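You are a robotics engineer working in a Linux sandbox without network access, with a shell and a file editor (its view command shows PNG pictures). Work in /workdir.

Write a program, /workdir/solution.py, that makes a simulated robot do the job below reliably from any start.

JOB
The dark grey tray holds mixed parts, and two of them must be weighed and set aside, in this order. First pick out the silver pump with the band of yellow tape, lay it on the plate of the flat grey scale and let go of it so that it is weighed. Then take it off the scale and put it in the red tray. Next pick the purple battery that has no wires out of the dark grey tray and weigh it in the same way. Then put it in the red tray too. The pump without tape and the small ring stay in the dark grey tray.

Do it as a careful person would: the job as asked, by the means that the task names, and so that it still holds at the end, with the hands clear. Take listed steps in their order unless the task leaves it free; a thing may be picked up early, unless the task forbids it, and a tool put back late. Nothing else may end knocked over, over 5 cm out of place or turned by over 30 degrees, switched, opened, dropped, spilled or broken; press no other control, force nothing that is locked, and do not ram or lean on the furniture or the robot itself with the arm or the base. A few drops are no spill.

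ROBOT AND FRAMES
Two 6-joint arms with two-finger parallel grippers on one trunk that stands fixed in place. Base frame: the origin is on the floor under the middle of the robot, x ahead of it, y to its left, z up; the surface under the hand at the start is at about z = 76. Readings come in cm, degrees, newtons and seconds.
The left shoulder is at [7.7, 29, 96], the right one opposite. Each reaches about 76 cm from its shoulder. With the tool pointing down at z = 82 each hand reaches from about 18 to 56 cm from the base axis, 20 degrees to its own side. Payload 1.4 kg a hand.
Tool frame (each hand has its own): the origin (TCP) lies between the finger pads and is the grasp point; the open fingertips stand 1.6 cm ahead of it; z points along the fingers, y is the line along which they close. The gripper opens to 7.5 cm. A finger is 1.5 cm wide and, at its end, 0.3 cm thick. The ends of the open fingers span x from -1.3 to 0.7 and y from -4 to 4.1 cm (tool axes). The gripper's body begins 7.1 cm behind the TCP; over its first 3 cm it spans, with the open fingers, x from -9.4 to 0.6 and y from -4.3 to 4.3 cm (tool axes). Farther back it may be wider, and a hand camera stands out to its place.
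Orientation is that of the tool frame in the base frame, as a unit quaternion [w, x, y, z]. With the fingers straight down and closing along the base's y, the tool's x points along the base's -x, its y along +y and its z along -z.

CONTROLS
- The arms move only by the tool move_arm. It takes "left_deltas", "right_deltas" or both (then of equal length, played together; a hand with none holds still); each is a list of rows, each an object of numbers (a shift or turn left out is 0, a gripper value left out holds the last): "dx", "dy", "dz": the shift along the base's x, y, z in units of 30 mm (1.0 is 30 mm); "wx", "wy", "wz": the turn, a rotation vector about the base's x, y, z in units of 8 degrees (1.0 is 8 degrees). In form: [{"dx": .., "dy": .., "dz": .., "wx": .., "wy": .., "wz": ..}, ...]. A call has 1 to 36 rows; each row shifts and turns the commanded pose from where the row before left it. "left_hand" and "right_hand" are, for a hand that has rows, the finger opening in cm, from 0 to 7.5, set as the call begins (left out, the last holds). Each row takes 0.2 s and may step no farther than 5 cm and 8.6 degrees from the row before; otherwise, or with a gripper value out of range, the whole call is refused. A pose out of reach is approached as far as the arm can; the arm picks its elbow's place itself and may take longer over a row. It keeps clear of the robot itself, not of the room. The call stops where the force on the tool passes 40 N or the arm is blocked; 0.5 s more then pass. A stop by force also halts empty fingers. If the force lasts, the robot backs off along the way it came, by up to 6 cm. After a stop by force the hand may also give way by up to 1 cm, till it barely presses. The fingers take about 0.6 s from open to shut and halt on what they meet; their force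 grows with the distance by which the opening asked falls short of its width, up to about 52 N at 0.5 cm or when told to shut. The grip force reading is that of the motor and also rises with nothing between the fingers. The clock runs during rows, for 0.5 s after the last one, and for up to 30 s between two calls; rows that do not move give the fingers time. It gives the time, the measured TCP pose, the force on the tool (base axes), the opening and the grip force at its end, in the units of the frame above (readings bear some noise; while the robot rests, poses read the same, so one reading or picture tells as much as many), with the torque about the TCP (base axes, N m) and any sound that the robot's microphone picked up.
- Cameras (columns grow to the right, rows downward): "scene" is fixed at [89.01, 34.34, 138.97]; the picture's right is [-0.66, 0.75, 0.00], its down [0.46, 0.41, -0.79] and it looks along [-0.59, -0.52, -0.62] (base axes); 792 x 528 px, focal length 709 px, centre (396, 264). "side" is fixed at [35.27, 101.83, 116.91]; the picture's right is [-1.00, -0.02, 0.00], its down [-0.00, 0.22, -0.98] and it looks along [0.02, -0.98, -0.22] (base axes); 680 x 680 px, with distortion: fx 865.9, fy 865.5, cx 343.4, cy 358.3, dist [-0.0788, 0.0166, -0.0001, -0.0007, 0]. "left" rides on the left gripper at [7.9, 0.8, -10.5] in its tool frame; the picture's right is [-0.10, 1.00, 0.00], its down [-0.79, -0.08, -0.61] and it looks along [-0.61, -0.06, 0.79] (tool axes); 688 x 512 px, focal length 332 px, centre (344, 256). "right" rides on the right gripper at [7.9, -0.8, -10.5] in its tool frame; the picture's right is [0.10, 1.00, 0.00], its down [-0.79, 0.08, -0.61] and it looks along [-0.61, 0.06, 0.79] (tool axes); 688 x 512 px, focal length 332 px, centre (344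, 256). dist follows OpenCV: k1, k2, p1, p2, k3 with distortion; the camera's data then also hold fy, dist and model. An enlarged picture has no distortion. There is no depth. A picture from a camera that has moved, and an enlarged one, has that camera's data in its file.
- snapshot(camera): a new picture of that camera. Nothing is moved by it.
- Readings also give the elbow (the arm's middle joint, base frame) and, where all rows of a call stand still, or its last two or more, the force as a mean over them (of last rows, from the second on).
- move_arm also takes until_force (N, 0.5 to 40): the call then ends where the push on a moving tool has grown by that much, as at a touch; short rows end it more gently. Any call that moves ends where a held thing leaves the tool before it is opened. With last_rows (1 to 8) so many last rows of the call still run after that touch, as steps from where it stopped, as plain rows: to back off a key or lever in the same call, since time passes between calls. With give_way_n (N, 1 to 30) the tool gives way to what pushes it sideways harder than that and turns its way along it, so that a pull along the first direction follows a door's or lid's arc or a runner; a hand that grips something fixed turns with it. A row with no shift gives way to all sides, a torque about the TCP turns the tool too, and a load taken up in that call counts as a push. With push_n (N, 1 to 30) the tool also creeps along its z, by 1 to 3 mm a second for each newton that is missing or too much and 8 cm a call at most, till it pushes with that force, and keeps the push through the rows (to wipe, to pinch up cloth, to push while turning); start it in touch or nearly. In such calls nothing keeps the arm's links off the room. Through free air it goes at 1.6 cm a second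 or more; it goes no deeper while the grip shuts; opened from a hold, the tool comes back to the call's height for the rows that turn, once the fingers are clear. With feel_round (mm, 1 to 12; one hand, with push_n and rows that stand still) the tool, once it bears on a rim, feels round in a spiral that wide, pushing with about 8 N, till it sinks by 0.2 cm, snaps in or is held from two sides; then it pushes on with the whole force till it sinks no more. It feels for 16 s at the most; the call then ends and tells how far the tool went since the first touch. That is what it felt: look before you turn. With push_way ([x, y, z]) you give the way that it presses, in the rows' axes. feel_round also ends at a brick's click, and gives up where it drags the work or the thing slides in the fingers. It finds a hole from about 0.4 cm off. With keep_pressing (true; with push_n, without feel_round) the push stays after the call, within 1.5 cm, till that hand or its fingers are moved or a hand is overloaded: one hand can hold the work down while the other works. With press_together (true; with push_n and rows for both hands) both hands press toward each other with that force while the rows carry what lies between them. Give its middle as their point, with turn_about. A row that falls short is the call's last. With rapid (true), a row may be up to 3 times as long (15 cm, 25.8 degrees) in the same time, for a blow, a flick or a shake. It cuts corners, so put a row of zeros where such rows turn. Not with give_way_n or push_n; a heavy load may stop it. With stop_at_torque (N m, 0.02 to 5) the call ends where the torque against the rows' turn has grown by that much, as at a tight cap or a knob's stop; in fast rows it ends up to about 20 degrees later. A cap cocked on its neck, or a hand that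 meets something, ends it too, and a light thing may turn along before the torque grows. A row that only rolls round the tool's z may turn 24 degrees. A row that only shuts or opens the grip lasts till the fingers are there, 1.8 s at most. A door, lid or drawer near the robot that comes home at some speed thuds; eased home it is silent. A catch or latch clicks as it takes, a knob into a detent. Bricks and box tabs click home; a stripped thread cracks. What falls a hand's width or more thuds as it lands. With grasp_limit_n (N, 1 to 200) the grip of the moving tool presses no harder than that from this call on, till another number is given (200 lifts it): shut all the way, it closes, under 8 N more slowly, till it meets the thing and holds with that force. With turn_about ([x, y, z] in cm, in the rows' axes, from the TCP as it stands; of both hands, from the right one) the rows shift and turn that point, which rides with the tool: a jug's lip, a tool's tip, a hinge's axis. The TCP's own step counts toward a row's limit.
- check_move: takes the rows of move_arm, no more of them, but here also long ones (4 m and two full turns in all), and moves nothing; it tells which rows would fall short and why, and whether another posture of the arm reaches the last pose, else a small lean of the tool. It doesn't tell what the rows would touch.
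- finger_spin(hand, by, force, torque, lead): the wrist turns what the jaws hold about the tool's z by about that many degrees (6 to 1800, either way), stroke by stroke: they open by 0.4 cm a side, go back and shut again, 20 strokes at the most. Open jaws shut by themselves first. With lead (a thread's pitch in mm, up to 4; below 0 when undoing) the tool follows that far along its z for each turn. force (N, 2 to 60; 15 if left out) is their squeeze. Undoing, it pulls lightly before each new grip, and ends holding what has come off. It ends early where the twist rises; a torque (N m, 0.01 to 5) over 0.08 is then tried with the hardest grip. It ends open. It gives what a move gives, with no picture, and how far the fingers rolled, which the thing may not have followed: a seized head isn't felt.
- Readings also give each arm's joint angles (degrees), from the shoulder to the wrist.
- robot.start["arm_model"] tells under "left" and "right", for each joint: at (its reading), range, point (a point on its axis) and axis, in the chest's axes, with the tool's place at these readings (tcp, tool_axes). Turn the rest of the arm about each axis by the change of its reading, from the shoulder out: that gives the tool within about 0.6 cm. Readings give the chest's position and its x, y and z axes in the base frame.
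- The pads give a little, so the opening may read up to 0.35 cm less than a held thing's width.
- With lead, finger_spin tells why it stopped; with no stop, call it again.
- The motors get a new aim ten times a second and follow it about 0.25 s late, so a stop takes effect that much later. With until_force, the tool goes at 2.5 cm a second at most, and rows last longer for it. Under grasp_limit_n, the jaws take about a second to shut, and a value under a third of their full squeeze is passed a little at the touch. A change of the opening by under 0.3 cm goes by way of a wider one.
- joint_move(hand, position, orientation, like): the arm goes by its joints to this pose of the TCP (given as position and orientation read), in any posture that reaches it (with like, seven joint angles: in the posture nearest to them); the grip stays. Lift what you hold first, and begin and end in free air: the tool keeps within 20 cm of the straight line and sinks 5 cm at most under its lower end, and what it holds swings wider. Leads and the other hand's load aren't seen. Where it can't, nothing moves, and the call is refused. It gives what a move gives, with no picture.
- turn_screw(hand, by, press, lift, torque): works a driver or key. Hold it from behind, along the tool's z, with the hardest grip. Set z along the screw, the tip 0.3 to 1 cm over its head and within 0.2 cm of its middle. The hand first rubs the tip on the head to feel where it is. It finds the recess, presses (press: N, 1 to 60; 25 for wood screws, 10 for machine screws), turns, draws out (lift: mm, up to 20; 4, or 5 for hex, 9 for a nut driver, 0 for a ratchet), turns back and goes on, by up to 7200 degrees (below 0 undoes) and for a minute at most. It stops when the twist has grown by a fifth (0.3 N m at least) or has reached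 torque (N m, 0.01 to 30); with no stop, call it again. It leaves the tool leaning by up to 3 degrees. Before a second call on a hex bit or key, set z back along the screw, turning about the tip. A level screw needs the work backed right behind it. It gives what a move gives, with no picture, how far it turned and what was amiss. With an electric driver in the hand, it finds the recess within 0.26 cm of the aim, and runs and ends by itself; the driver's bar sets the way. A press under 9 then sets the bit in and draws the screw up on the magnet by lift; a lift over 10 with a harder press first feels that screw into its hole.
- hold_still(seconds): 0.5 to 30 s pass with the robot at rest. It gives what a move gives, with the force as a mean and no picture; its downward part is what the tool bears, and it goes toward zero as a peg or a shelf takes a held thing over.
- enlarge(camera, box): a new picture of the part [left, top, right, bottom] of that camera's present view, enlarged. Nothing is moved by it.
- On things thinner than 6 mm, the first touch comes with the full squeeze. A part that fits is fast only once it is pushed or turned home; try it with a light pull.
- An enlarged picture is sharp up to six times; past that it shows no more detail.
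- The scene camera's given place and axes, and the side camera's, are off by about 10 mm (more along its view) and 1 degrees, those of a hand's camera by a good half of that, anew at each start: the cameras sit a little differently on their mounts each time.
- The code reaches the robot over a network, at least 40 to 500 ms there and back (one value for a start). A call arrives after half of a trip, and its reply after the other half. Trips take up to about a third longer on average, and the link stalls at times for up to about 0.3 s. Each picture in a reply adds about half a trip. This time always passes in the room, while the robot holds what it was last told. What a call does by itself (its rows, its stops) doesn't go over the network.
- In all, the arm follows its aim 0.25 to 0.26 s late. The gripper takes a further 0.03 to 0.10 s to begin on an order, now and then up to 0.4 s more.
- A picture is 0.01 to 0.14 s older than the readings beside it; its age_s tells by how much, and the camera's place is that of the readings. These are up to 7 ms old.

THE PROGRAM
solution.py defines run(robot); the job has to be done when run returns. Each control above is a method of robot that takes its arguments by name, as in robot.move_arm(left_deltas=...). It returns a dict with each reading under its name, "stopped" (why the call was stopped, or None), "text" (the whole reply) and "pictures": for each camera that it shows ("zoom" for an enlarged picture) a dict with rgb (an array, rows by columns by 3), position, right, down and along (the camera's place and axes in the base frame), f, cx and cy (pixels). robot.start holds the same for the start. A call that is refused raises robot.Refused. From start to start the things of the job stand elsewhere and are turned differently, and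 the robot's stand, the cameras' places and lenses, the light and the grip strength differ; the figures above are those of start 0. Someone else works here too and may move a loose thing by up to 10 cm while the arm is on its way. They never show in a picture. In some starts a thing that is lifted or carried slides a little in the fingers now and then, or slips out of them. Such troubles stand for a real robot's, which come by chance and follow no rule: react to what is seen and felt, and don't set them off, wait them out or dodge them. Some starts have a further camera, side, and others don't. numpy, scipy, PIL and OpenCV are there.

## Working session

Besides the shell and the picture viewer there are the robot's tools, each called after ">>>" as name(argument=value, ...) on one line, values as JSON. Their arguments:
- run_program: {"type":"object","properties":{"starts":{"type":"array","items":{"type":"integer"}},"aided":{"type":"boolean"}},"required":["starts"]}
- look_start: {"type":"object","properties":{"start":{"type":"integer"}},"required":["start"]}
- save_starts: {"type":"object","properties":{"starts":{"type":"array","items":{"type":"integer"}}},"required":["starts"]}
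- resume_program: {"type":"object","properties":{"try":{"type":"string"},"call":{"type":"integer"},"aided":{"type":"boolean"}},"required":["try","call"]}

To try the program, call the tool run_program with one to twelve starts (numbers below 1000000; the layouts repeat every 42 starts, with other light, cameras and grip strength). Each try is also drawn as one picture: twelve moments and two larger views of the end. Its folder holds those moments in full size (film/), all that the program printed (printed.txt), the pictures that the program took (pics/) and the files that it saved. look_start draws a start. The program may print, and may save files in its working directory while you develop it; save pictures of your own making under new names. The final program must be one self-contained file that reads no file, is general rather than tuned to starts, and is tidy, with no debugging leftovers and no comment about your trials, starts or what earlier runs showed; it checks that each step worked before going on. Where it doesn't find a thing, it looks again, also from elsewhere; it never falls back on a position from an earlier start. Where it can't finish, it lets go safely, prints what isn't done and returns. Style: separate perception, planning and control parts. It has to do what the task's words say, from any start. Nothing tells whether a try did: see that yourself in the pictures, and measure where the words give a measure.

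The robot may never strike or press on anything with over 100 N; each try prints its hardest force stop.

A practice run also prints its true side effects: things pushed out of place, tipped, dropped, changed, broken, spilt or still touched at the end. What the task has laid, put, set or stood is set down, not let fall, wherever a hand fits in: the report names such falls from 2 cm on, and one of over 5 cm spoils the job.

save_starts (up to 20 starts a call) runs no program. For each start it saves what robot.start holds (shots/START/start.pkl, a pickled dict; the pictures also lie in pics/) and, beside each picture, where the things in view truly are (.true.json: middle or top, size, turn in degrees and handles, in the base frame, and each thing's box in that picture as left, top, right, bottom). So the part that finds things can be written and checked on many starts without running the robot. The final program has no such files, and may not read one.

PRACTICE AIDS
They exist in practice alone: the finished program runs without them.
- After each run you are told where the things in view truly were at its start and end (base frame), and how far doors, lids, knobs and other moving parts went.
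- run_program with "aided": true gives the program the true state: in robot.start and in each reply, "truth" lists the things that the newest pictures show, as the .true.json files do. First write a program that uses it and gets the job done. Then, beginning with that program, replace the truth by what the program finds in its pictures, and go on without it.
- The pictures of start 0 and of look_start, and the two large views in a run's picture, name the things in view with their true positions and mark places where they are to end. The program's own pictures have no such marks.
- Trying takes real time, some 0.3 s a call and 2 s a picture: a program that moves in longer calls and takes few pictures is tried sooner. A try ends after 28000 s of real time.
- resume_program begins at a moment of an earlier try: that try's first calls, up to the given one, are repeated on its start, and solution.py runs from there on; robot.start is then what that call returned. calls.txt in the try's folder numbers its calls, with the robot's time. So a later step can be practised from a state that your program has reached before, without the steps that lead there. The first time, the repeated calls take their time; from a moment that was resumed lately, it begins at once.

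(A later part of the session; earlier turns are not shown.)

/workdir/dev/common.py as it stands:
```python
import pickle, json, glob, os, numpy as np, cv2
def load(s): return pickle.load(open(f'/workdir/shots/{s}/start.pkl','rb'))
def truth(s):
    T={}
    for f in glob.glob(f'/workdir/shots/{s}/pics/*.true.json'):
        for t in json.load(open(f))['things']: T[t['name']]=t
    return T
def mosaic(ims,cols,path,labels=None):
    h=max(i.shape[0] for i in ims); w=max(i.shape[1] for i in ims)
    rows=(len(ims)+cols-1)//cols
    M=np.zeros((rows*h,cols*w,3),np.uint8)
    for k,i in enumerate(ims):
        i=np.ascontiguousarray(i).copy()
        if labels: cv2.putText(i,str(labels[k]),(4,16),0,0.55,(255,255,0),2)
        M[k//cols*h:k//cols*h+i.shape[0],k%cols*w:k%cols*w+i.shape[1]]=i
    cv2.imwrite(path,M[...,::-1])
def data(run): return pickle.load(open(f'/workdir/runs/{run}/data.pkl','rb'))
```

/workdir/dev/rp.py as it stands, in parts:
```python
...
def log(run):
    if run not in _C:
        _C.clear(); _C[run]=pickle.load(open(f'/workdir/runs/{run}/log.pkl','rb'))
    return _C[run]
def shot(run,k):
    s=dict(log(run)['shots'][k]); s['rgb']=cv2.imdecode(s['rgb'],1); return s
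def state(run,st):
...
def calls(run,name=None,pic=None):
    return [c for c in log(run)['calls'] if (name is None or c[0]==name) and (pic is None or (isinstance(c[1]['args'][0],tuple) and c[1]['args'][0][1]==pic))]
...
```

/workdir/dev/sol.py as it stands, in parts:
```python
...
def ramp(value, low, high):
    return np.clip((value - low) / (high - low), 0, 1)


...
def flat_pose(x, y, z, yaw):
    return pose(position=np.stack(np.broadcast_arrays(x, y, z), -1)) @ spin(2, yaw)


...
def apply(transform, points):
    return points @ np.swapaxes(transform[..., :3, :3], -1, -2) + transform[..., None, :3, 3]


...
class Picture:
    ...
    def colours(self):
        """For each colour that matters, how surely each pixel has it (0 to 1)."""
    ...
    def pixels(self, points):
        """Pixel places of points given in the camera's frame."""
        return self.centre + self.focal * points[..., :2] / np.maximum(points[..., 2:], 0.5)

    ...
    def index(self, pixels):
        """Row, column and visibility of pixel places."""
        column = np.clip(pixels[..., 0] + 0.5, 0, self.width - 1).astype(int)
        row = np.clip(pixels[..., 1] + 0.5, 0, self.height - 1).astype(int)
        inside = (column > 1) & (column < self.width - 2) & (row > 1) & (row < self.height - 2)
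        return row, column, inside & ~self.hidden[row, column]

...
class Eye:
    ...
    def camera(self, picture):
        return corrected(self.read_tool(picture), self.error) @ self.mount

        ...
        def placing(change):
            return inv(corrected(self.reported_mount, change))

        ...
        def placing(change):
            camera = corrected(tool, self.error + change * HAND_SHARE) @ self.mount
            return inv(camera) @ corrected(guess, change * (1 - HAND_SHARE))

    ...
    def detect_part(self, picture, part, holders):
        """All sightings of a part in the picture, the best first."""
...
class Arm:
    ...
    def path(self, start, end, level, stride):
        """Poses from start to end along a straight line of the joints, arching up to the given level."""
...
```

```bash
cd /workdir; cat src/50_control.py
```

```text
# ======================================================================================================
# Control
# ======================================================================================================

ROW_UNITS = np.array([3.0, 3.0, 3.0, 8.0, 8.0, 8.0])
MOST_ROWS = 36
TRAVEL_LEVEL = BENCH_Z + 10.5
CARRY_LEVEL = BENCH_Z + 6.5
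GRIP_FORCE = 35.0
SETTLING_TIME = 2.5
ATTEMPTS = 10
SURVEY_POINTS = [(47, -24), (47, 8), (30, 34), (33, -32), (55, -34), (46, 30), (33, 0), (57, -4), (42, -44)]


class Setback(Exception):
    """A step didn't work, and may be tried anew."""


class Stuck(Exception):
    """The job can't go on."""


class Scene:
    """What is known about the things of the job."""

    def __init__(self):
        self.source, self.scale, self.target = Tray('dark grey tray', 'grey'), Scale(), Tray('red tray', 'red')
        self.fixtures = [self.source, self.scale, self.target]
        self.parts = [Part('taped pump', 'yellow', 1.2, 3.04, 0.12, (-2.5, -0.28), (-2.5, -0.28, 2.16), 2.96),
                      Part('bare battery', 'purple', 0.72, 2.48, 0.06, (-2.48, 2.48))]


class Hand:
    """One arm with its gripper and camera. Targets are true poses; the eye tells how the readings differ."""

    def __init__(self, robot, name):
        self.robot, self.name = robot, name
        start = robot.start
        self.arm = Arm(start['arm_model'][name], pose(np.transpose(start['chest axes']), start['chest position']))
        self._note(start)
        self.command = self.read
        self.first_picture = Picture(start['pictures'][name])
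        self.eye = Eye(self.read, self.first_picture)
        self.load = self.hold = None

    def _note(self, reply):
        w, x, y, z = reply[self.name + '_orientation']
        self.read = pose(Rotation.from_quat([x, y, z, w]).as_matrix(), reply[self.name + '_position'])
        self.width = reply[self.name + '_gripper_width']

    @property
    def place(self):
        return corrected(self.read, self.eye.error)

    def aim(self, targets):
        """The readings that go with true poses."""
        return corrected(targets, -self.eye.error)

    def strain(self, targets):
        return self.arm.strain(self.aim(targets)) + body_cost(targets)

    def snapshot(self):
        return Picture(self.robot.snapshot(camera=self.name)['pictures'][self.name])

    def look(self):
        """A new picture, without the gripper and what it holds."""
        picture = self.eye.past_gripper(self.snapshot(), self.width)
        if self.load:
            return picture.masked(picture.cover(inv(self.hold @ self.eye.mount), self.load.lumps(), 8))
        return picture

    def follow(self, commands, opening=None, **options):
        """Plays commanded poses, one to a row."""
        if opening is not None:
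            options[self.name + '_hand'] = float(min(opening, WIDE_OPEN))
        commands = np.array([self.command, *self.arm.drawn_in(np.array([*commands, commands[-1]]))])
        rows = [dict(zip(('dx', 'dy', 'dz', 'wx', 'wy', 'wz'), row.tolist()))
                for row in difference(commands[1:], commands[:-1]) / ROW_UNITS]
        for first in range(0, len(rows), MOST_ROWS):
            reply = self.robot.move_arm(**{self.name + '_deltas': rows[first:first + MOST_ROWS]}, **options)
            self._note(reply)
            if reply['stopped']:
                self.command = self.read
                raise Setback(reply['stopped'])
            if 'out of reach' in reply['text']:
                self.command = self.read
                raise Setback('the arm fell short')
        self.command = commands[-1]

    def travel(self, target, opening=None, level=TRAVEL_LEVEL):
        """A long move through free air."""
        self.follow(self.arm.path(self.command, self.aim(target), level, 2.2 if self.load else 3.2), opening)

    def nudge(self, target, stride=1.0):
        """A short, straight move by what still lacks, which makes up for the joints' sag and play."""
        change = difference(target, self.place)
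        length = max(norm(change[:3]), norm(change[3:]) / 3)
        start = self.arm.taut(self.command, self.read, change / max(length, 1))
        self.follow(corrected(start, np.outer(np.linspace(0, 1, int(length / stride) + 2), change)))

    def sink(self, target, tolerance):
        """Goes down by ever smaller steps, since the joints move in jerks and must not overshoot."""
        for _ in range(30):
            lack, across = (target - self.place)[:3, 3], target[:3, 1]
            if -lack[2] < tolerance:
                break
            if self.read[2, 3] - self.command[2, 3] > 2.2:
                raise Setback('the fingers met something')
            step = np.clip(0.45 * (-lack[2] - 0.15), 0.07, 0.6)
            self.follow([shifted(self.command, 0.35 * (lack @ across) * across - step * lift_way(target))])

    def ease(self):
        """Takes most of the push off the joints, so that none of them slips on later."""
        self.follow([corrected(self.read, 0.3 * difference(self.command, self.read))])

    def lift_off(self):
        """Raises the tool just clear of the floor, without ever pressing on it."""
        height = self.place[2, 3] + 0.5
        for _ in range(10):
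            self.follow([self.arm.raised(self.command, 0.35)])
            if self.place[2, 3] > height:
                break

    def rise(self, height):
        """Up till the TCP is this high. Open fingers first leave along their length."""
        if not self.load and self.place[2, 3] < height - 3:
            self.nudge(shifted(self.place, 2 * lift_way(self.place)), 0.5)
        if self.place[2, 3] < height - 0.5:
            self.nudge(shifted(self.place, (height - self.place[2, 3]) * UP))

    def touch_down(self, target):
        """Goes down till something holds the hand back, and eases off. Gives the height over the target."""
        self.nudge(shifted(target, 0.4 * UP))
        free = self.read[2, 3] - self.command[2, 3]
        for _ in range(9):
            before = self.read[2, 3]
            self.follow([shifted(self.command, -0.3 * UP)])
            height, pressed = self.place[2, 3] - target[2, 3], self.read[2, 3] - self.command[2, 3] - free
            if before - self.read[2, 3] < 0.12 and pressed > 0.4 + ramp(height, 0.4, 0.9):
                self.follow([shifted(self.command, pressed * UP)])
                break
        return height

    def set_fingers(self, opening):
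        self.follow([self.command] * 5, opening, grasp_limit_n=GRIP_FORCE)

    def underside(self):
        """The height of the lowest point of the part that is held."""
        return apply(self.place @ inv(self.hold), self.load.axis_points())[:, 2].min() - self.load.radius

    def park(self):
        side = np.sign(self.arm.base[1])
        self.travel(shifted(DOWN, [27, 41 * side, 98]), None if self.load else WIDE_OPEN)


class Job:
    """The steps of the job, each with its checks."""

    def __init__(self, robot):
        self.robot, self.scene = robot, Scene()
        self.hands = [Hand(robot, 'left'), Hand(robot, 'right')]
        self.hand = self.hands[1]
        self.planner, self.misses = Planner(self.hands, self.scene), []
        self.open_steps = [(part, goal) for part in self.scene.parts for goal in (self.scene.scale, self.scene.target)]

    def work(self):
        self.get_ready()
        while self.open_steps:
            self.deliver(*self.open_steps[0])
            self.open_steps, self.misses = self.open_steps[1:], []
        for part in self.scene.parts[:-1]:
            self.open_steps = [(part, self.scene.target)]
            if not self.rests_on(part, self.scene.target):
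                self.deliver(part, self.scene.target)
            self.open_steps = []

    def use(self, hand):
        """Only one hand at a time is over the work."""
        if hand is not self.hand:
            self.hand.park()
            self.hand = hand

    # ---- looking ----

    def get_ready(self):
        """Moves both hands aside, calibrates their cameras and finds the trays and the scale."""
        for hand in self.hands:
            hand.park()
            pictures = [hand.first_picture, hand.snapshot()]
            hand.eye.calibrate(pictures)
            for picture in pictures:
                self.discover(hand.eye, hand.eye.past_gripper(picture, WIDE_OPEN))
        for fixture in reversed(self.scene.fixtures):
            self.find(fixture)

    def discover(self, eye, picture):
        """Looks in a picture for the fixtures that haven't been seen yet."""
        for fixture in self.scene.fixtures:
            if fixture.place is None:
                eye.detect(picture, fixture)

    def look_at(self, point, distance, side=0):
        """A picture of a point on the bench, or None if no hand can take one."""
        hand, tool = self.planner.view(np.r_[point[:2], BENCH_Z + 1], distance, side, self.hand)
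        if hand is None:
            return None
        self.use(hand)
        hand.travel(tool, None if hand.load else WIDE_OPEN)
        return hand.look()

    def inspect(self, fixture, side=0):
        """A picture with the fixture in its middle, or None if the fixture isn't about where it was."""
        for _ in range(3):
            before = fixture.place[:3, 3]
            picture = self.look_at(before, fixture.viewing_distance, side)
            if picture is None or not self.hand.eye.detect(picture, fixture):
                return None
            if norm(fixture.place[:3, 3] - before) < 4:
                return picture
        return None

    def find(self, fixture, side=0):
        """Looks for a fixture where it was last seen, and then all over the bench; gives a near picture."""
        points = SURVEY_POINTS * 2
        if fixture.place is not None:
            for swing in (side, side + 40, side - 40):
                if picture := self.inspect(fixture, swing):
                    return picture
            points = [*(fixture.place[:2, 3] + grid([-7, 7], [-8, 8])), *points]
        for k, point in enumerate(points):
            picture = self.look_at(point, 37, side if k < len(SURVEY_POINTS) else side + 40)
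            if picture and self.hand.eye.detect(picture, fixture) and (picture := self.inspect(fixture, side)):
                return picture
        raise Stuck(f'the {fixture.name} was not found')

    def look_over(self, holder, point, side):
        """A near picture of a fixture, or of a point on the bench."""
        if holder is not Bench:
            return self.find(holder, side)
        picture = self.look_at(point, Tray.viewing_distance, side)
        for fixture in self.scene.fixtures if picture else []:
            self.hand.eye.track(picture, fixture)
        return picture

    def locate(self, part):
        """Looks for a part where it should be, then from other sides and round about; gives a near picture."""
        holder = part.holder or self.scene.source
        expected = (part if part.holder else holder).place[:2, 3]
        looks = [(holder, expected, side) for side in (0, 40, -40)]
        looks += [(Bench, expected + offset, 0) for offset in grid([-8, 8], [-9, 9])]
        looks += [(fixture, fixture.place[:2, 3], 0) for fixture in self.scene.fixtures]
        looks += [(Bench, point, 0) for point in SURVEY_POINTS]
        followed = []
        while looks:
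            holder, point, side = looks.pop(0)
            picture = self.look_over(holder, point, side)
            sightings = self.hand.eye.detect_part(picture, part, self.scene.fixtures + [Bench]) if picture else []
            for each in sightings:
                if each.holder is holder and (holder is not Bench or norm(each.point - point) < 6):
                    part.holder, part.local = each.holder, each.local
                    return picture
            leads = [each for each in sightings if all(norm(each.point - old) > 3 for old in followed)]
            if leads:
                lead = min(leads, key=lambda each: norm(each.point - expected))
                followed.append(lead.point)
                looks.insert(0, (lead.holder, lead.point, 0))
        raise Stuck(f'the {part.name} was not found')

    def rests_on(self, part, goal):
        """Whether the part is seen to lie still on the goal for a while, with the hands off it."""
        for _ in range(4):
            self.locate(part)
            if part.holder is not goal or not goal.bears(part):
                return False
            before = part.place[:3, 3]
            self.robot.hold_still(seconds=SETTLING_TIME)
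            seen = self.hand.eye.track_part(self.hand.look(), part, self.scene.fixtures)
            if seen and norm(part.place[:3, 3] - before) < 0.3:
                return True
        return False

    # ---- picking ----

    def deliver(self, part, goal):
        """Takes a part from wherever it lies and lays it on the goal, till it is seen to rest there."""
        for _ in range(ATTEMPTS):
            try:
                self.recover()
                if self.hand.load:
                    self.lay(part, goal)
                elif not (len(self.misses) > 1 and part.holder is goal and goal.bears(part)):
                    self.lay(part, self.pick(part, goal))
                if self.rests_on(part, goal):
                    return
            except Setback as setback:
                print(f'Trying anew with the {part.name}: {setback}')
        raise Stuck(f'the {part.name} could not be brought to the {goal.name}')

    def pick(self, part, goal):
        """Lifts the part. Gives where to take it: to the goal, or first to the scale if no grasp goes all the way."""
        picture = self.locate(part)
        clutter = self.hand.eye.clutter(picture, part)
        grasp = self.planner.grasp(part, goal, clutter, self.misses)
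        if grasp is None:
            goal = self.scene.scale
            grasp = self.planner.grasp(part, goal, clutter, self.misses)
        if grasp is None:
            raise Setback('no grasp is within reach')
        self.misses.append(part.place @ grasp.approach)
        self.use(grasp.hand)
        hand = self.hand
        self.approach(part, grasp)
        hand.sink(part.place @ grasp.approach, 0.08)
        hand.ease()
        hand.set_fingers(0)
        if abs(hand.width - 2 * part.grip_half(grasp.hold)) > 0.5:
            hand.set_fingers(grasp.opening)
            raise Setback('the fingers missed it')
        hand.load, hand.hold, self.misses = part, grasp.hold, []
        gripped, escape = hand.place, self.planner.escape(hand, clutter)
        hand.lift_off()
        hand.nudge(shifted(gripped, escape + 1.4 * UP), 0.4)
        self.lift()
        return goal

    def approach(self, part, grasp):
        """Brings the open fingers down to just over the part, looking at it anew at every stage."""
        hand, holder = self.hand, part.holder
        rim = 2 * part.radius if isinstance(holder, Scale) else Tray.height - holder.floor
        nearest = min(self.scene.fixtures, key=lambda each: norm(each.place[:3, 3] - part.place[:3, 3]))

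        def target(height=None):
            tool = part.place @ grasp.approach
            return shifted(tool, (height or hand.place[2, 3] - tool[2, 3]) * lift_way(tool))

        def look(may_be_hidden=True):
            picture = hand.look()
            anchored = hand.eye.track(picture, nearest if holder is Bench else holder)
            if not hand.eye.track_part(picture, part, self.scene.fixtures, anchored, may_be_hidden):
                raise Setback('it is not where it was')

        hand.travel(target(rim + 3.5), grasp.opening)
        look(may_be_hidden=False)
        for height, tolerance in ((rim + 0.8, 0.3), (1.8 * part.radius + 0.3, 0.16), (0.7, 0.12)):
            if height > 1:
                hand.nudge(target(height))
            else:
                hand.sink(target(height), 0.15)
            look()
            for _ in range(3):
                along, across = np.abs((inv(hand.place) @ target())[:2, 3])
                if across > tolerance or along > 3 * tolerance:
                    hand.nudge(target())
                    look()

    def lift(self):
        """Raises the held part till all of it is above the trays' rims."""
        hand = self.hand
        hand.rise(CARRY_LEVEL + hand.place[2, 3] - hand.underside())
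        self.check_load()
        hand.rise(CARRY_LEVEL + hand.place[2, 3] - hand.underside())

    def check_load(self):
        """Makes sure that the part is still held, and sees how it sits in the fingers."""
        hand = self.hand
        if hand.width < EMPTY_WIDTH:
            raise Setback('it slipped out')
        hand.hold = hand.eye.held_part(hand.snapshot(), hand.load, hand.hold)

    # ---- laying ----

    def carry(self, part, goal):
        """Takes the held part over a free spot of the goal. Gives that spot, in the goal's frame."""
        hand = self.hand
        for _ in range(4):
            spot = self.planner.laying(hand, part, goal)
            if spot is None:
                self.put_back()
                raise Setback(f'the {goal.name} is out of reach')
            above = shifted(goal.place @ spot @ hand.hold, (CARRY_LEVEL - BENCH_Z - goal.floor) * UP)
            hand.travel(above, level=above[2, 3])
            self.check_load()
            picture = hand.look()
            if not hand.eye.track(picture, goal):
                self.find(goal)
            elif not any(self.has_moved(picture, other) for other in self.scene.parts
                         if other is not part and other.holder is goal):
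                return spot
        raise Setback(f'the {goal.name} is not as it was')

    def has_moved(self, picture, part):
        """Whether the picture shows a part at another place in its holder; if so, that place is noted."""
        for each in self.hand.eye.detect_part(picture, part, [part.holder, Bench])[:1]:
            if each.holder is part.holder and norm(each.point - part.place[:2, 3]) > 0.8:
                part.local = each.local
                return True
        return False

    def lay(self, part, goal):
        hand, spot = self.hand, self.carry(part, goal)

        def target(height):
            return shifted(goal.place @ spot @ hand.hold, height * UP)

        for stage, height in enumerate((4.6, 2.0) if isinstance(goal, Tray) else (2.0,)):
            hand.nudge(target(height))
            self.check_load()
            if not hand.eye.track(hand.look(), goal) and stage == 0:
                raise Setback(f'the {goal.name} is not where it was')
        if hand.touch_down(target(0)) > 1.2:
            raise Setback('it met something on the way down')
        self.release(goal)

    def put_back(self):
        """Lays the held part down where it was taken from."""
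        hand, part = self.hand, self.hand.load
        tool = part.place @ hand.hold
        above = shifted(tool, (CARRY_LEVEL - BENCH_Z - part.holder.floor) * UP)
        hand.travel(above, level=above[2, 3])
        hand.nudge(shifted(tool, 2 * UP))
        hand.touch_down(tool)
        self.release(part.holder)

    def release(self, holder):
        """Opens the fingers a little, then as far as there is room, and leaves upward."""
        hand, part = self.hand, self.hand.load
        self.unload(holder)
        hand.set_fingers(max(hand.width, 2 * part.grip_half(hand.hold)) + 0.5)
        opening = self.planner.widest_opening(hand, part)
        if opening > hand.width + 0.35:
            hand.set_fingers(opening)
        hand.rise(TRAVEL_LEVEL)

    def unload(self, holder):
        """Notes that the part that was held now lies under the hand."""
        hand, part = self.hand, self.hand.load
        part.holder, hand.load = holder, None
        part.local = levelled(inv(holder.place) @ hand.place @ inv(hand.hold), holder.floor + part.radius)

    def recover(self):
        """Brings the hand into free air, and notes where a part that slipped out has gone."""
        hand = self.hand
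        if hand.load:
            hand.set_fingers(0)
            if hand.width < EMPTY_WIDTH:
                self.unload(Bench)
        if hand.load:
            self.lift()
        else:
            hand.rise(TRAVEL_LEVEL)

    def finish(self):
        """Sets down whatever is still held, takes the hand clear and tells what isn't done."""
        for _ in range(3):
            try:
                self.recover()
                if self.hand.load:
                    self.put_back()
                self.hand.park()
                break
            except (Setback, self.robot.Refused) as reason:
                print(f'Trouble on the way out: {reason}')
        for part, goal in self.open_steps:
            print(f'Not done: bringing the {part.name} to the {goal.name}.')


def run(robot):
    job = Job(robot)
    try:
        job.work()
    except (Stuck, Setback, robot.Refused) as reason:
        print(f'Stopping: {reason}')
    job.finish()
```

```bash
cd /workdir; cat src/devlog.py src/droptest.py; cat dev/build.py dev/ed.py; ls runs dev
```

```text
# ---- development log ----
import pickle as _pk, time as _tm, traceback as _tb
_L = open('log.txt', 'w')
_S = dict(t=0, truth={}, n=0, shots=[], calls=[], moves=[], last=None)
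np.set_printoptions(precision=2, suppress=True, linewidth=220)
def _log(*a):
    print('%6.1f' % _S['t'], *a, file=_L, flush=True)
def _yaw(T): return np.degrees(np.arctan2(T[1, 0], T[0, 0]))
def _p(T): return '(%.2f %.2f %.2f y%.1f p%.1f)' % (*T[:3, 3], _yaw(T), np.degrees(np.arcsin(np.clip(T[2, 0], -1, 1))))
_N = {'dark grey tray': 'pump tray', 'red tray': 'reject tray', 'scale': 'bench scale', 'taped pump': 'yellow-taped pump', 'bare battery': 'bare battery cell'}
def _true(o):
    t = _S['truth'].get(_N.get(o.name))
    if o is Bench: return Bench.place
    if not t: return None
    if isinstance(o, Part): return flat_pose(*t['centre'], t['yaw']) @ flat_pose(-1.29 if o.nozzle else 0, 0, 0, 0)
    return flat_pose(*t['centre'][:2], BENCH_Z, t['yaw'] + 90)
def _cmp(o, holder=None, local=None):
    T = _true(o)
    if T is None: return ''
    if isinstance(o, Part):
        H = _true(holder)
        if H is None: return ''
        if H[:3, 0] @ holder.place[:3, 0] < 0: H = H @ spin(2, 180)
        return 'TRUE ' + _p(inv(H) @ T)
    return 'TRUE ' + _p(T)
class _R:
    def __init__(s, r): s.r = r; s.start = r.start; s.Refused = r.Refused; s._t(r.start)
    def _t(s, rep):
        _S['t'] = rep.get('t', _S['t']); _S['last'] = rep
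        for t in rep.get('truth') or []: _S['truth'][t['name']] = t
    def __getattr__(s, n):
        def f(**k):
            rep = getattr(s.r, n)(**k); _S['n'] += 1; s._t(rep)
            odd = [l for l in rep.get('text', '').split('\n') if not l.startswith(('t:', 'left_', 'right_', 'chest', 'left joints', 'right joints', 'truth')) and n != 'snapshot' and len(l) < 400]
            if odd: _log('#%d' % _S['n'], n, 'TEXT', odd)
            return rep
        return f
def _wrap(cls, name, after):
    o = getattr(cls, name)
    def f(self, *a, **k):
        t0 = _tm.process_time(); pre = _state(self, a) if cls is Eye else None; _F.clear() if cls is Eye else None
        r = o(self, *a, **k)
        after(self, a, r, _tm.process_time() - t0)
        if pre: _S['calls'].append((name, pre, _state(self, a), _S['n'], dict(_S['truth'])))
        return r
    setattr(cls, name, f)
def _obj(o):
    if isinstance(o, Picture): return ('pic', o.k, np.packbits(o.hidden))
    if isinstance(o, Part): return ('part', o.name, _obj(o.holder), None if o.local is None else o.local.copy())
    if isinstance(o, (Tray, Scale)) or o is Bench: return ('fix', o.name, o.place)
    if isinstance(o, list): return [_obj(x) for x in o]
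    return o
def _state(e, a): return dict(eye={k: _obj(v) for k, v in e.__dict__.items()}, args=[_obj(x) for x in a])
_pi = Picture.__init__
def _pinit(self, shot):
    _pi(self, shot); self.k = len(_S['shots'])
    _S['shots'].append({**shot, 'rgb': cv2.imencode('.png', shot['rgb'])[1]})
Picture.__init__ = _pinit
_F = []
_fit = fit
def fit(*a, **k):
    r = _fit(*a, **k); _F.append('%.0f/%.0f/%.0f' % (100 * r.support, 100 * r.tint, 100 * r.shown)); return r
_wrap(Eye, 'calibrate', lambda s, a, r, t: _log('calibrate', r, _F, difference(s.mount, s.reported_mount)))
for _n in ('track', 'detect'):
    _wrap(Eye, _n, lambda s, a, r, t, _n=_n: _log(' ', _n, 'pic%d' % a[0].k, a[1].name, r, ' '.join(_F), *((_p(a[1].place), _cmp(a[1]), 'err', s.error) if r else ()), '%.1fs' % t))
_wrap(Eye, 'track_part', lambda s, a, r, t: _log('  track_part', 'pic%d' % a[0].k, r, ' '.join(_F), _p(a[1].local), _cmp(a[1], a[1].holder)))
_wrap(Eye, 'detect_part', lambda s, a, r, t: _log('  detect_part', 'pic%d' % a[0].k, a[1].name, ' '.join(_F), *[(x[0].name, _p(x[1]), _cmp(a[1], x[0])) for x in r], '%.1fs' % t))
_wrap(Eye, 'held_part', lambda s, a, r, t: _log('  held_part', 'pic%d' % a[0].k, ' '.join(_F), 'KEPT' if r is a[2] else _p(a[2] @ inv(r))))
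_wrap(Eye, 'clutter', lambda s, a, r, t: _log('  clutter', len(r)))
def _ori(T):
    R = T[:3, :3] @ DOWN[:3, :3]; y, r, p = Rotation.from_matrix(R).as_euler('ZXY', degrees=True); return '[%.2f %.2f %.2f yaw%.1f roll%.1f pitch%.1f]' % (*T[:3, 3], y, r, -p)
_wrap(Planner, 'grasp', lambda s, a, r, t: _log('PLAN grasp', a[0].name, '->', a[1].name, r and (r.hand.name, _ori(r.approach), 'open %.2f' % r.opening, r.hand.arm.joints(a[0].place @ r.approach)), '%.1fs' % t))
_wrap(Planner, 'laying', lambda s, a, r, t: _log('PLAN laying', a[2].name, None if r is None else (_p(r), _ori(a[2].place @ r @ a[0].hold), a[0].arm.joints(a[2].place @ r @ a[0].hold)), '%.1fs' % t))
_wrap(Hand, 'follow', lambda s, a, r, t: _log('#%d' % _S['n'], s.name[0], len(a[0]), _ori(s.place), 'lag', difference(s.read, s.command), 'w%.2f' % s.width, 'g%.0f' % _S['last'][s.name + '_gripper_force'], 'F', np.round(_S['last'][s.name + '_wrist_force'])))
_wrap(Hand, 'follow', lambda s, a, r, t: _S['moves'].append((s.name, _S['n'], s.arm.joints(np.array(a[0])), s.arm.joints(s.read), s.load and s.load.name)))
def _enter(cls, name):
    o = getattr(cls, name)
    def f(self, *a, **k):
        _log('>', name, *[x.name if hasattr(x, 'name') else _ori(x) if getattr(x, 'shape', 0) == (4, 4) else x for x in a if not isinstance(x, Picture)])
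        return o(self, *a, **k)
    setattr(cls, name, f)
_wrap(Planner, 'escape', lambda s, a, r, t: _log('PLAN escape', r))
for _n in ('deliver', 'pick', 'lay', 'locate', 'find', 'look_at', 'put_back', 'rests_on'): _enter(Job, _n)
for _n in ('touch_down', 'nudge', 'park', 'sink', 'lift_off'): _enter(Hand, _n)
def _watch(s, a, r, t):
    if 'truth' in s.robot.start:
        s.robot.snapshot(camera=s.name)
        _log('   WATCH', r, *[(n[:6], _S['truth'][n]['centre'], _S['truth'][n]['yaw']) for n in ('yellow-taped pump', 'bare battery cell', 'bare pump') if n in _S['truth']])
for _n in ('set_fingers', 'rise', 'touch_down', 'lift_off'): _wrap(Hand, _n, _watch)
_si = Setback.__init__
def _sinit(s, *a): _si(s, *a); _log('SETBACK', *a)
Setback.__init__ = _sinit
_run = run
def run(robot):
    try:
        _run(_R(robot))
    except Exception:
        _log(_tb.format_exc()); raise
    finally:
        _log('END'); _pk.dump(dict(shots=_S['shots'], calls=_S['calls']), open('log.pkl', 'wb')); _pk.dump(_S['moves'], open('moves.pkl', 'wb'))


# ---- development: lets a part go at an awkward place, to test the recovery ----
_DROPS = {  # red tray x at the start -> [(part, goal, frame, x, y, yaw)]
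    55.9: [('taped pump', 'scale', 'source', 1.0, -7.1, 0), ('bare battery', 'red tray', 'target', 0, 6.6, 0)],
    39.2: [('taped pump', 'scale', 'source', 2.5, -7.1, 0), ('bare battery', 'scale', 'source', 3.0, -7.0, 0)],
    53.4: [('taped pump', 'red tray', 'scale', 0, -9.9, 0), ('bare battery', 'scale', 'source', 0, -4.6, 0)],
    49.5: [('taped pump', 'scale', 'source', 0, -4.1, 0), ('bare battery', 'red tray', 'scale', -2, -9.3, 0)],
    48.7: [('taped pump', 'scale', 'source', 1, -6.5, 60), ('bare battery', 'scale', 'scale', -13, 0, 30)],
    37.7: [('taped pump', 'red tray', 'target', 0, 7.1, 0), ('bare battery', 'red tray', 'target', 0, 4.6, 0)],
}
_carry = Job.carry
def _drop(self, part, goal):
    key = [t['centre'][0] for t in self.robot.start['truth'] if t['name'] == 'reject tray'][0]
    for d in _DROPS.get(key, []):
        if d[:2] == (part.name, goal.name):
            _DROPS[key].remove(d); hand = self.hand; best = []
            for yaw in (0, 180):
                for sign in ((1, -1) if d[2] == 'target' else (1,)):
                    for roll in (0, -15, 15):
                        T = getattr(self.scene, d[2]).place @ flat_pose(d[3], sign * d[4], (4.6 if d[2] != 'scale' else 3) + part.radius, d[5] + yaw) @ spin(0, roll) @ hand.hold
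                        best.append((hand.strain(T[None])[0] + abs(roll) / 30 + 0.01 * apart(T, hand.place)[1], T))
            c, T = min(best, key=lambda b: b[0]); _log('DROP', d, c)
            if np.isfinite(c):
                hand.travel(shifted(T, 2 * UP), level=T[2, 3] + 2)
                hand.eye.track(hand.look(), getattr(self.scene, d[2]))
                hand.nudge(T); hand.nudge(T); hand.set_fingers(hand.width + 1)
                hand.nudge(shifted(T, 3 * UP))
                raise Setback('test drop')
    return _carry(self, part, goal)
Job.carry = _drop
import glob,sys
src=''.join(open(f).read() for f in sorted(glob.glob('/workdir/src/[0-9]*.py')))
open('/workdir/dev/sol.py','w').write(src)
if len(sys.argv)>1:
    open('/workdir/solution.py','w').write(src+(open('/workdir/src/devlog.py').read() if sys.argv[1]=='dev' else ''))
def sub(path, old, new, n=1):
    path='/workdir/'+path
    s=open(path).read(); assert s.count(old)==n,(path,old,s.count(old)); open(path,'w').write(s.replace(old,new))
G='src/10_geometry.py'; S='src/20_shapes.py'; P='src/30_perception.py'; L='src/40_planning.py'; C='src/50_control.py'; D='src/devlog.py'
dev:
base0.py
bp.py
build.py
bz.py
cl.py
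cm.py
common.py
ed.py
ex1.py
ex2.py
fing.log
fing.py
fr.py
gp.py
jm.py
jm2.py
ns.py
ov.py
p0.py
p1.py
rp.py
sb.py
seg.sh
sk.py
sol.py
t1.py
t2.py
t3.py
t4.py
t5.py
t6.py
t7.py
tl.sh
tt.py

runs:
003_start0
004_start0
004_start13
004_start17
004_start7
005_start14
005_start2
006_start0
006_start2
007_start0
007_start1
007_start10
007_start2
007_start3
007_start7
008_start10
009_start10
010_start1
010_start12
010_start16
010_start21
010_start4
010_start5
010_start7
010_start8
011_start5
012_start5
013_start0
013_start3
014_start1
014_start16
014_start5
014_start7
015_start11
015_start12
015_start14
015_start19
015_start2
015_start3
015_start6
015_start9
016_start11
016_start3
017_start3
017_start7
017_start9
018_start11
018_start3
019_start11
020_start11
021_start1
021_start11
021_start18
021_start20
021_start22
021_start23
021_start24
021_start3
022_start0
022_start10
022_start13
022_start15
022_start17
022_start21
022_start25
022_start26
022_start27
022_start28
022_start4
022_start8
023_start9
024_start0
025_start42
025_start45
025_start46
025_start51
025_start52
025_start64
```

View /workdir/start0/pics/000_scene.png

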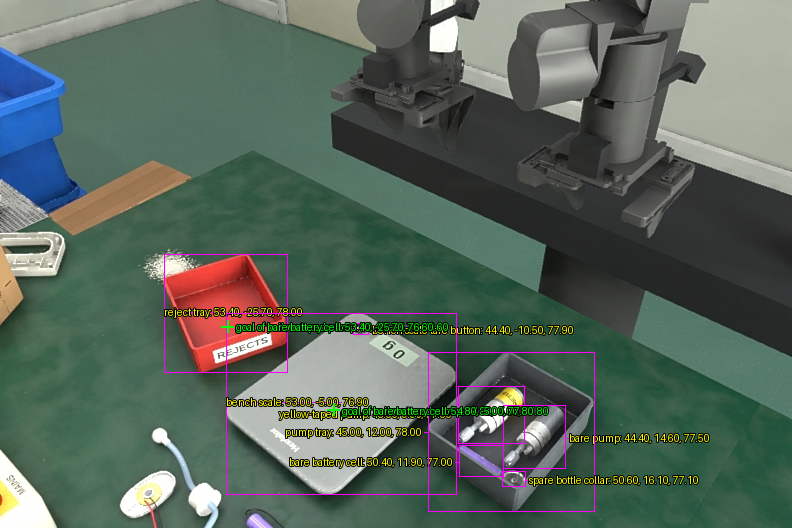

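```bash
cd /workdir; cp -r src src_v5; cat dev/rp.py dev/bp.py dev/tl.sh dev/seg.sh; ls runs/025_start45 | head -20; grep -n "detect_part\|> locate\|SETBACK\|DROP" runs/025_start45/log.txt | head -50
```

```text
"""Replay of logged perception calls."""
from common import *; from sol import *; import sol
np.set_printoptions(precision=2,suppress=True,linewidth=220)
_C={}
def log(run):
    if run not in _C:
        _C.clear(); _C[run]=pickle.load(open(f'/workdir/runs/{run}/log.pkl','rb'))
    return _C[run]
def shot(run,k):
    s=dict(log(run)['shots'][k]); s['rgb']=cv2.imdecode(s['rgb'],1); return s
def state(run,st):
    sc=Scene(); named={o.name:o for o in sc.fixtures+sc.parts+[Bench]}
    def ob(o):
        if isinstance(o,list): return [ob(x) for x in o]
        if isinstance(o,tuple) and o and isinstance(o[0],str):
            if o[0]=='pic':
                P=Picture(shot(run,o[1])); P.k=o[1]; P.hidden=np.unpackbits(o[2]).reshape(P.hidden.shape)>0; return P
            x=named[o[1]]
            if o[0]=='fix':
                if x is not Bench: x.place=o[2]
            else: x.holder=ob(o[2]); x.local=o[3]
            return x
        return o
    e=object.__new__(Eye); e.__dict__.update({k:ob(v) for k,v in st['eye'].items()})
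    return e,[ob(a) for a in st['args']]
def calls(run,name=None,pic=None):
    return [c for c in log(run)['calls'] if (name is None or c[0]==name) and (pic is None or (isinstance(c[1]['args'][0],tuple) and c[1]['args'][0][1]==pic))]
def dots(im,P,placing,pts,col,Z=1):
    for u,v in P.pixels(apply(placing,pts[:,:3])):
        cv2.circle(im,(int(((u+.5)*Z-.5)*8),int(((v+.5)*Z-.5)*8)),6,col,-1,cv2.LINE_AA,3)
def overlay(run,pic,Z=1,crop=None,post=True):
    im=cv2.resize(shot(run,pic)['rgb'],None,fx=Z,fy=Z,interpolation=cv2.INTER_CUBIC); c0=None
    for c in calls(run,pic=pic):
        e,a=state(run,c[2] if post else c[1]); P=a[0]; o=a[1]; cam=e.camera(P)
        if c[0]=='held_part':
            pl=inv(e.mount)@towards(inv(a[2]),e.mount[:3,3]); dots(im,P,pl,o.outline(inv(pl)[:3,3]),(0,255,0),Z); c0=P.pixels(pl[:3,3])
        elif isinstance(o,Part):
            if o.holder is not None:
                pl=inv(cam)@towards(o.place,cam[:3,3]); dots(im,P,pl,o.outline(inv(pl)[:3,3]),(0,255,0),Z); c0=P.pixels(pl[:3,3])
        elif o.place is not None: dots(im,P,inv(cam)@o.place,o.outline((inv(o.place)@cam)[:3,3]),(0,255,255),Z)
    if crop and c0 is not None:
        x,y=np.clip(c0*Z-crop/2,0,np.array(im.shape[1::-1])-crop).astype(int); im=im[y:y+crop,x:x+crop]
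    return im
def show(items,cols=3,Z=1,crop=None,path='/tmp/a.png',scale=1):
    ims=[overlay(r,k,Z,crop) for r,k in items]
    if scale!=1: ims=[cv2.resize(i,None,fx=scale,fy=scale,interpolation=cv2.INTER_AREA) for i in ims]
    mosaic(ims,cols,path,[f'{r} {k}' for r,k in items])
if __name__=='__main__':
    import sys
    items=[];opt=dict()
    for a in sys.argv[1:]:
        if '=' in a: k,v=a.split('='); opt[k]=eval(v)
        elif '_' in a: run=a
        else: items.append((run,int(a)))
    show(items,**opt)
from rp import *
import sys
for run in sys.argv[1:]:
    last=None; prev=None; out=run
    for c in calls(run):
        T=c[4]
        if 'bare pump' not in T: continue
        k=(tuple(T['bare pump']['centre'][:2]),T['bare pump']['yaw'],tuple(T['pump tray']['centre'][:2]),T['pump tray']['yaw'])
        if k!=last: out+='\n   after #%s by #%d %s'%(prev,c[3],k)
        if T['bare pump'] is not (seen if prev else None): prev=c[3]
        seen=T['bare pump']; last=k
    print(out)
#!/bin/bash
# tl.sh run t0 t1 width
awk -v a=$2 -v b=$3 '$1>=a && $1<=b' /workdir/runs/$1/log.txt | sed -E "s/\('yellow'/(Y/; s/\('bare b'/(B/; s/\('bare p'/(P/; s/dark grey tray/dark/; s/ p-?0\.0\)/)/g; s/ 76\.00//g; s/ +/ /g" | cut -c1-${4:-170}
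#!/bin/bash
# seg.sh run from_regex to_regex
awk -v a="$2" -v b="$3" '$0~a&&!d{p=1} p{print} p&&$0~b{p=0;d=1}' /workdir/runs/$1/log.txt | sed -E "s/\('yellow'/(Y/; s/\('bare b'/(B/; s/\('bare p'/(P/; s/dark grey tray/dark/; s/ p-?0\.0\)/)/g; s/ 76\.00//g; s/ +/ /g" | cut -c1-${4:-190}
calls.txt
film
film.png
log.pkl
log.txt
moves.pkl
pics
printed.txt
solution.py
35:  37.2 > locate taped pump
40:  41.0   detect_part pic8 taped pump 72/73/100 41/70/96 75/74/100 ('dark grey tray', '(-1.43 -2.42 1.50 y-5.7 p-0.0)', 'TRUE (-1.29 -2.41 1.50 y-4.0 p0.0)') 0.8s
90:  90.1 DROP ('taped pump', 'scale', 'source', 0, -4.1, 0) 0.12296198502240427
101: 101.0 SETBACK test drop
106: 103.8 > locate taped pump
114: 112.6   detect_part pic15 taped pump 71/68/100 40/68/63 72/68/100 ('dark grey tray', '(0.89 -4.10 1.50 y-3.5 p-0.1)', 'TRUE (0.91 -4.01 1.50 y-4.0 p0.0)') 0.7s
119: 116.5   detect_part pic16 taped pump 69/67/100 66/46/100 69/65/100 0.7s
125: 121.6   detect_part pic17 taped pump 67/72/100 49/72/51 66/72/100 36/69/82 33/73/85 37/74/100 ('dark grey tray', '(0.83 -3.98 1.50 y-3.7 p-0.0)', 'TRUE (0.91 -4.01 1.50 y-4.0 p0.0)') 1.5s
131: 127.9   detect_part pic18 taped pump 77/71/100 43/61/100 76/72/100 ('dark grey tray', '(0.85 -3.86 1.50 y-4.1 p-0.1)', 'TRUE (0.91 -4.01 1.50 y-4.0 p0.0)') 0.7s
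137: 131.9   detect_part pic19 taped pump 73/73/100 37/74/100 75/73/100 ('dark grey tray', '(0.86 -3.87 1.50 y-3.2 p-0.1)', 'TRUE (0.91 -4.01 1.50 y-4.0 p0.0)') 0.7s
143: 136.8   detect_part pic20 taped pump 71/68/79 72/47/77 72/68/77 0.7s
149: 141.9   detect_part pic21 taped pump  0.0s
155: 146.1   detect_part pic22 taped pump 76/73/100 41/66/80 80/75/100 ('dark grey tray', '(0.62 -3.88 1.51 y-2.7 p0.1)', 'TRUE (0.91 -4.01 1.50 y-4.0 p0.0)') 0.8s
160: 149.8   detect_part pic23 taped pump 72/67/100 72/48/100 67/66/100 0.7s
165: 154.6   detect_part pic24 taped pump  0.0s
172: 163.6   detect_part pic25 taped pump  0.0s
178: 166.1   detect_part pic26 taped pump  0.0s
186: 174.1   detect_part pic27 taped pump 77/69/100 44/67/63 72/69/100 ('dark grey tray', '(0.85 -3.99 1.50 y-3.0 p-0.1)', 'TRUE (0.91 -4.01 1.50 y-4.0 p0.0)') 0.8s
192: 179.8   detect_part pic28 taped pump 73/71/100 37/60/86 72/69/100 ('dark grey tray', '(0.69 -3.83 1.51 y-4.4 p-0.1)', 'TRUE (0.91 -4.01 1.50 y-4.0 p0.0)') 0.7s
200: 185.5   detect_part pic29 taped pump  0.0s
206: 189.2   detect_part pic30 taped pump  0.0s
214: 195.8   detect_part pic31 taped pump 72/73/100 27/60/100 74/76/100 ('dark grey tray', '(0.80 -3.99 1.51 y-4.5 p-0.1)', 'TRUE (0.91 -4.01 1.50 y-4.0 p0.0)') 0.7s
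220: 201.1   detect_part pic32 taped pump 68/77/100 50/71/100 80/74/100 ('dark grey tray', '(0.57 -3.83 1.50 y-1.9 p-0.1)', 'TRUE (0.91 -4.01 1.50 y-4.0 p0.0)') 0.7s
226: 206.2   detect_part pic33 taped pump  0.0s
234: 214.8   detect_part pic34 taped pump  0.0s
```

```bash
cd /workdir/dev; cat > /tmp/x.py <<'E'
from rp import *
run='025_start45'
ims=[]
for k in (8,15,16,20,23,27):
    c=calls(run,'detect_part',k)[0]
    e,a=state(run,c[1]); P=a[0]
    T=c[4]['yellow-taped pump']['centre']
    px=P.pixels(apply(inv(e.camera(P)),np.array([T])))[0].astype(int)
    x,y=np.clip(px-70,0,[688-140,512-140])
    im=shot(run,k)['rgb'][y:y+140,x:x+140]
    m=(P.colours['yellow'][y:y+140,x:x+140]*255).astype(np.uint8)
    ims+= [cv2.resize(im,None,fx=2,fy=2,interpolation=cv2.INTER_CUBIC),cv2.resize(np.dstack([m]*3),None,fx=2,fy=2)]
mosaic(ims,4,'/tmp/a.png',['']*len(ims))
E
cp /tmp/x.py x.py; python3 build.py; python3 x.py
```

```text
(no output)
```

View /tmp/a.png

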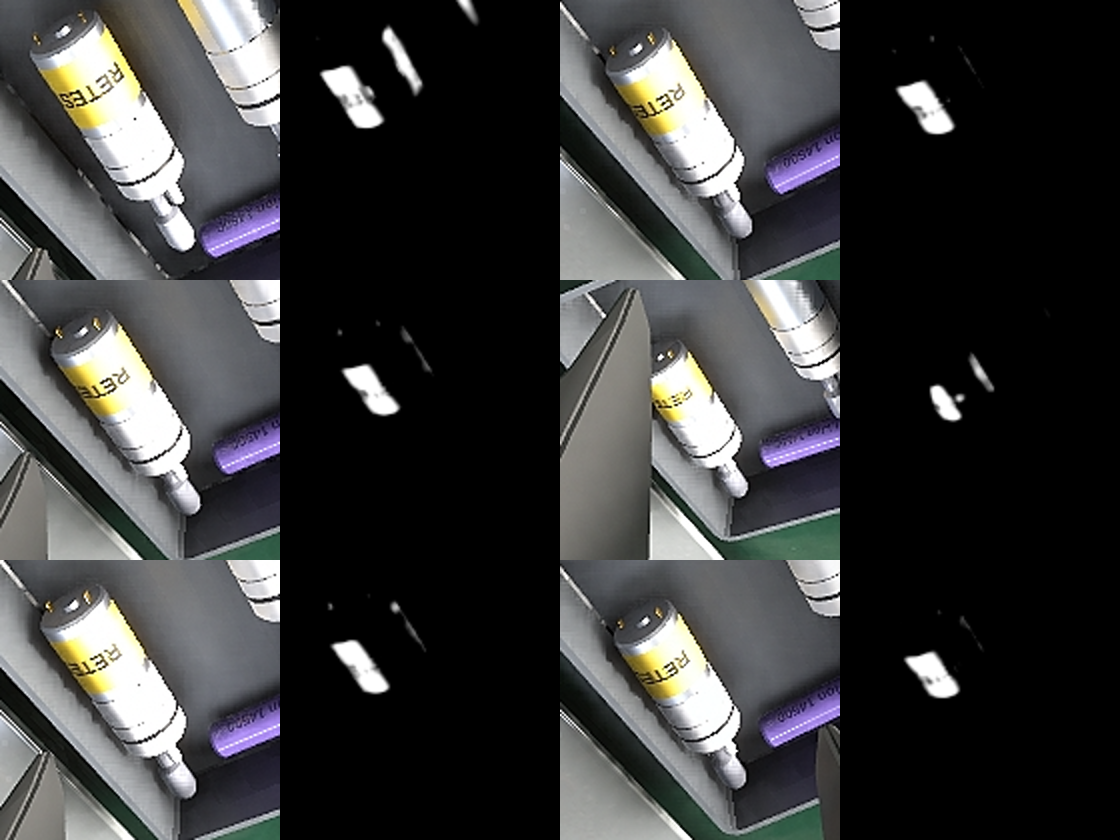

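```bash
cd /workdir/dev; cat > yt.py <<'E'
from rp import *
import sys,glob,os,pickle
out=[]
runs=sorted(os.path.basename(p) for p in glob.glob('/workdir/runs/02[125]_*')+glob.glob('/workdir/runs/01[457]_*'))
runs=runs[int(sys.argv[1])::2]
_fit=sol.fit; F=[]
def fit2(views,spread,**k):
    r=_fit(views,spread,**k); F.append((views[0],r)); return r
sol.fit=fit2
for run in runs:
    if not os.path.exists(f'/workdir/runs/{run}/log.pkl'): continue
    for c in calls(run,'detect_part'):
        if c[1]['args'][1][1]!='taped pump' or len(c[1]['args'][2])<4: continue
        try: e,a=state(run,c[1])
        except Exception as x: continue
        F.clear()
        try: e.detect_part(*a)
        except Exception as x: print(run,x); continue
        P=a[0]; cam=e.camera(P); T=c[4]['yellow-taped pump']; B=c[4]['bare pump']
        tp=(flat_pose(*T['centre'],T['yaw'])@flat_pose(-1.29,0,0,0))[:3,3]
        for i in range(0,len(F),3):
            v,r=max(F[i:i+2],key=lambda x:x[1].score)
            pl=v.placing(r.change); w=(cam@pl)[:3,3]
            cols=[]
            for pts,_ in v.probes:
                row,col,seen=v.picture.index(P.pixels(apply(pl,pts))); cols.append((P.smooth[row,col],seen))
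            out.append(dict(run=run,k=P.k,d=norm((w-tp)[:2]),db=norm(w[:2]-np.array(B['centre'][:2])),r=tuple(r),cols=cols,dist=norm(pl[:3,3])))
pickle.dump(out,open(f'/tmp/yt{sys.argv[1]}.pkl','wb'))
E
(timeout 550 python3 yt.py 0 & timeout 550 python3 yt.py 1; wait) | tail -5; ls -la /tmp/yt*.pkl
```

```text
-rw-r--r-- 1 agent agent 162537 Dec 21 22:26 /tmp/yt0.pkl
-rw-r--r-- 1 agent agent 163747 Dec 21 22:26 /tmp/yt1.pkl
```

```bash
cd /workdir/dev; cat > yt2.py <<'E'
from rp import *
out=pickle.load(open('/tmp/yt0.pkl','rb'))+pickle.load(open('/tmp/yt1.pkl','rb'))
def Y(c,lo,hi):
    r,g,b=c.T; return ramp((np.minimum(r,g)-b)/(r+30),lo,hi)*((g>.62*r)&(r>.88*g))
def tint(o,f,fn):
    (c,s),(c2,s2)=o['cols']; return (f(c)[s].mean()+1-fn(c2)[s2].mean())/2 if s.any() and s2.any() else 0
def glare(c): return ramp(c[:,:2].min(1),235,250)
V={'old':(lambda c:Y(c,.2,.36),)*2,
 'soft':(lambda c:Y(c,.06,.26),lambda c:Y(c,.2,.36)),
 'glare':(lambda c:np.maximum(Y(c,.2,.36),.35*glare(c)),lambda c:Y(c,.2,.36)),
 'gl2':(lambda c:np.maximum(Y(c,.2,.36),glare(c)*Y(c,.02,.15)),lambda c:Y(c,.2,.36)),
 'gl3':(lambda c:np.maximum(Y(c,.2,.36),glare(c)*(.25+.75*Y(c,.02,.15))),lambda c:Y(c,.2,.36)),
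}
ok=[o for o in out if o['r'][3]>.4 and o['r'][1]>.45]
tr=[o for o in ok if o['d']<1.3]; fa=[o for o in ok if o['d']>=1.8]
print(len(out),len(tr),len(fa))
for n,(f,fn) in V.items():
    t=np.sort([tint(o,f,fn) for o in tr]); u=sorted([(round(tint(o,f,fn),2),round(o['r'][1],2),round(o['db'],1),o['run'],o['k']) for o in fa])[::-1]
    print(n,t[[0,3,10,20,40,len(t)//2]]); print('   ',[(float(a),float(b),float(c),d,e) for a,b,c,d,e in u[:5]])
E
python3 yt2.py
```

```text
269 236 13
old [0.59 0.64 0.68 0.72 0.75 0.87]
    [(0.9900000095367432, 0.48, 22.3, '015_start19', 23), (0.8299999833106995, 0.58, 64.9, '025_start52', 32), (0.8299999833106995, 0.57, 64.8, '025_start52', 33), (0.699999988079071, 0.46, 63.1, '021_start3', 27), (0.699999988079071, 0.46, 57.9, '025_start64', 29)]
soft [0.66 0.71 0.76 0.79 0.84 0.96]
    [(1.0, 0.48, 22.3, '015_start19', 23), (0.8299999833106995, 0.58, 64.9, '025_start52', 32), (0.8299999833106995, 0.57, 64.8, '025_start52', 33), (0.75, 0.46, 63.1, '021_start3', 27), (0.75, 0.46, 57.9, '025_start64', 29)]
glare [0.59 0.68 0.75 0.77 0.79 0.89]
    [(0.9900000095367432, 0.48, 22.3, '015_start19', 23), (0.8299999833106995, 0.58, 64.9, '025_start52', 32), (0.8299999833106995, 0.57, 64.8, '025_start52', 33), (0.699999988079071, 0.46, 63.1, '021_start3', 27), (0.699999988079071, 0.46, 57.9, '025_start64', 29)]
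gl2 [0.59 0.68 0.75 0.78 0.82 0.95]
    [(0.9900000095367432, 0.48, 22.3, '015_start19', 23), (0.8299999833106995, 0.58, 64.9, '025_start52', 32), (0.8299999833106995, 0.57, 64.8, '025_start52', 33), (0.699999988079071, 0.46, 63.1, '021_start3', 27), (0.699999988079071, 0.46, 57.9, '025_start64', 29)]
gl3 [0.59 0.68 0.77 0.8  0.83 0.95]
    [(0.9900000095367432, 0.48, 22.3, '015_start19', 23), (0.8299999833106995, 0.58, 64.9, '025_start52', 32), (0.8299999833106995, 0.57, 64.8, '025_start52', 33), (0.699999988079071, 0.46, 63.1, '021_start3', 27), (0.699999988079071, 0.46, 57.9, '025_start64', 29)]
```

```bash
cd /workdir/dev; python3 rp.py 025_start52 32 33 021_start3 27 015_start19 23 cols=2 scale=0.8; grep -n "pic3[1-5]" ../runs/025_start52/log.txt | cut -c1-220
```

```text
171: 176.1   track pic31 dark grey tray False 0/0/0 0.0s
172: 176.1   track pic31 scale False 0/0/0 0/0/0 0.0s
173: 176.1   track pic31 red tray False 0/0/0 0.0s
174: 176.1   detect_part pic31 taped pump 36/79/100 25/86/100 35/79/100 69/96/51 51/92/57 77/99/49 ('bench', '(61.44 49.87 1.20 y29.3 p0.0)', 'TRUE (60.87 49.37 5.90 y29.0 p0.0)') 1.5s
177: 179.6   track pic32 dark grey tray False 0/0/0 0.0s
178: 179.6   track pic32 scale False 0/0/0 0/0/0 0.0s
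179: 179.6   track pic32 red tray False 0/0/0 0.0s
180: 179.6   detect_part pic32 taped pump 30/83/70 22/81/64 31/85/70 64/82/100 46/79/100 86/99/100 58/83/100 46/90/100 73/81/100 ('bench', '(61.85 49.16 1.20 y28.1 p-0.0)', 'TRUE (60.87 49.37 5.90 y29.0 p0.0)') ('bench',
186: 183.6   track pic33 dark grey tray False 0/0/0 0.0s
187: 183.6   track pic33 scale False 0/0/0 0/0/0 0.0s
188: 183.6   track pic33 red tray False 0/0/0 0.0s
189: 183.6   detect_part pic33 taped pump 22/83/66 28/81/66 29/82/65 58/83/100 33/90/100 81/99/100 49/89/100 57/83/100 63/79/100 ('bench', '(86.39 58.93 1.20 y-162.4 p-0.0)', 'TRUE (60.87 49.37 5.90 y29.0 p0.0)') ('bench
193: 190.5   track pic34 dark grey tray False 0/0/0 0.0s
194: 190.5   track_part pic34 True 61/83/86 (61.94 48.86 1.84 y29.8 p3.0) TRUE (60.87 49.37 5.90 y29.0 p0.0)
197: 193.1   track pic35 dark grey tray False 0/0/0 0.0s
198: 193.1   track_part pic35 True 84/97/100 (61.21 48.78 3.00 y31.5 p5.4) TRUE (60.87 49.37 5.90 y29.0 p0.0)
```

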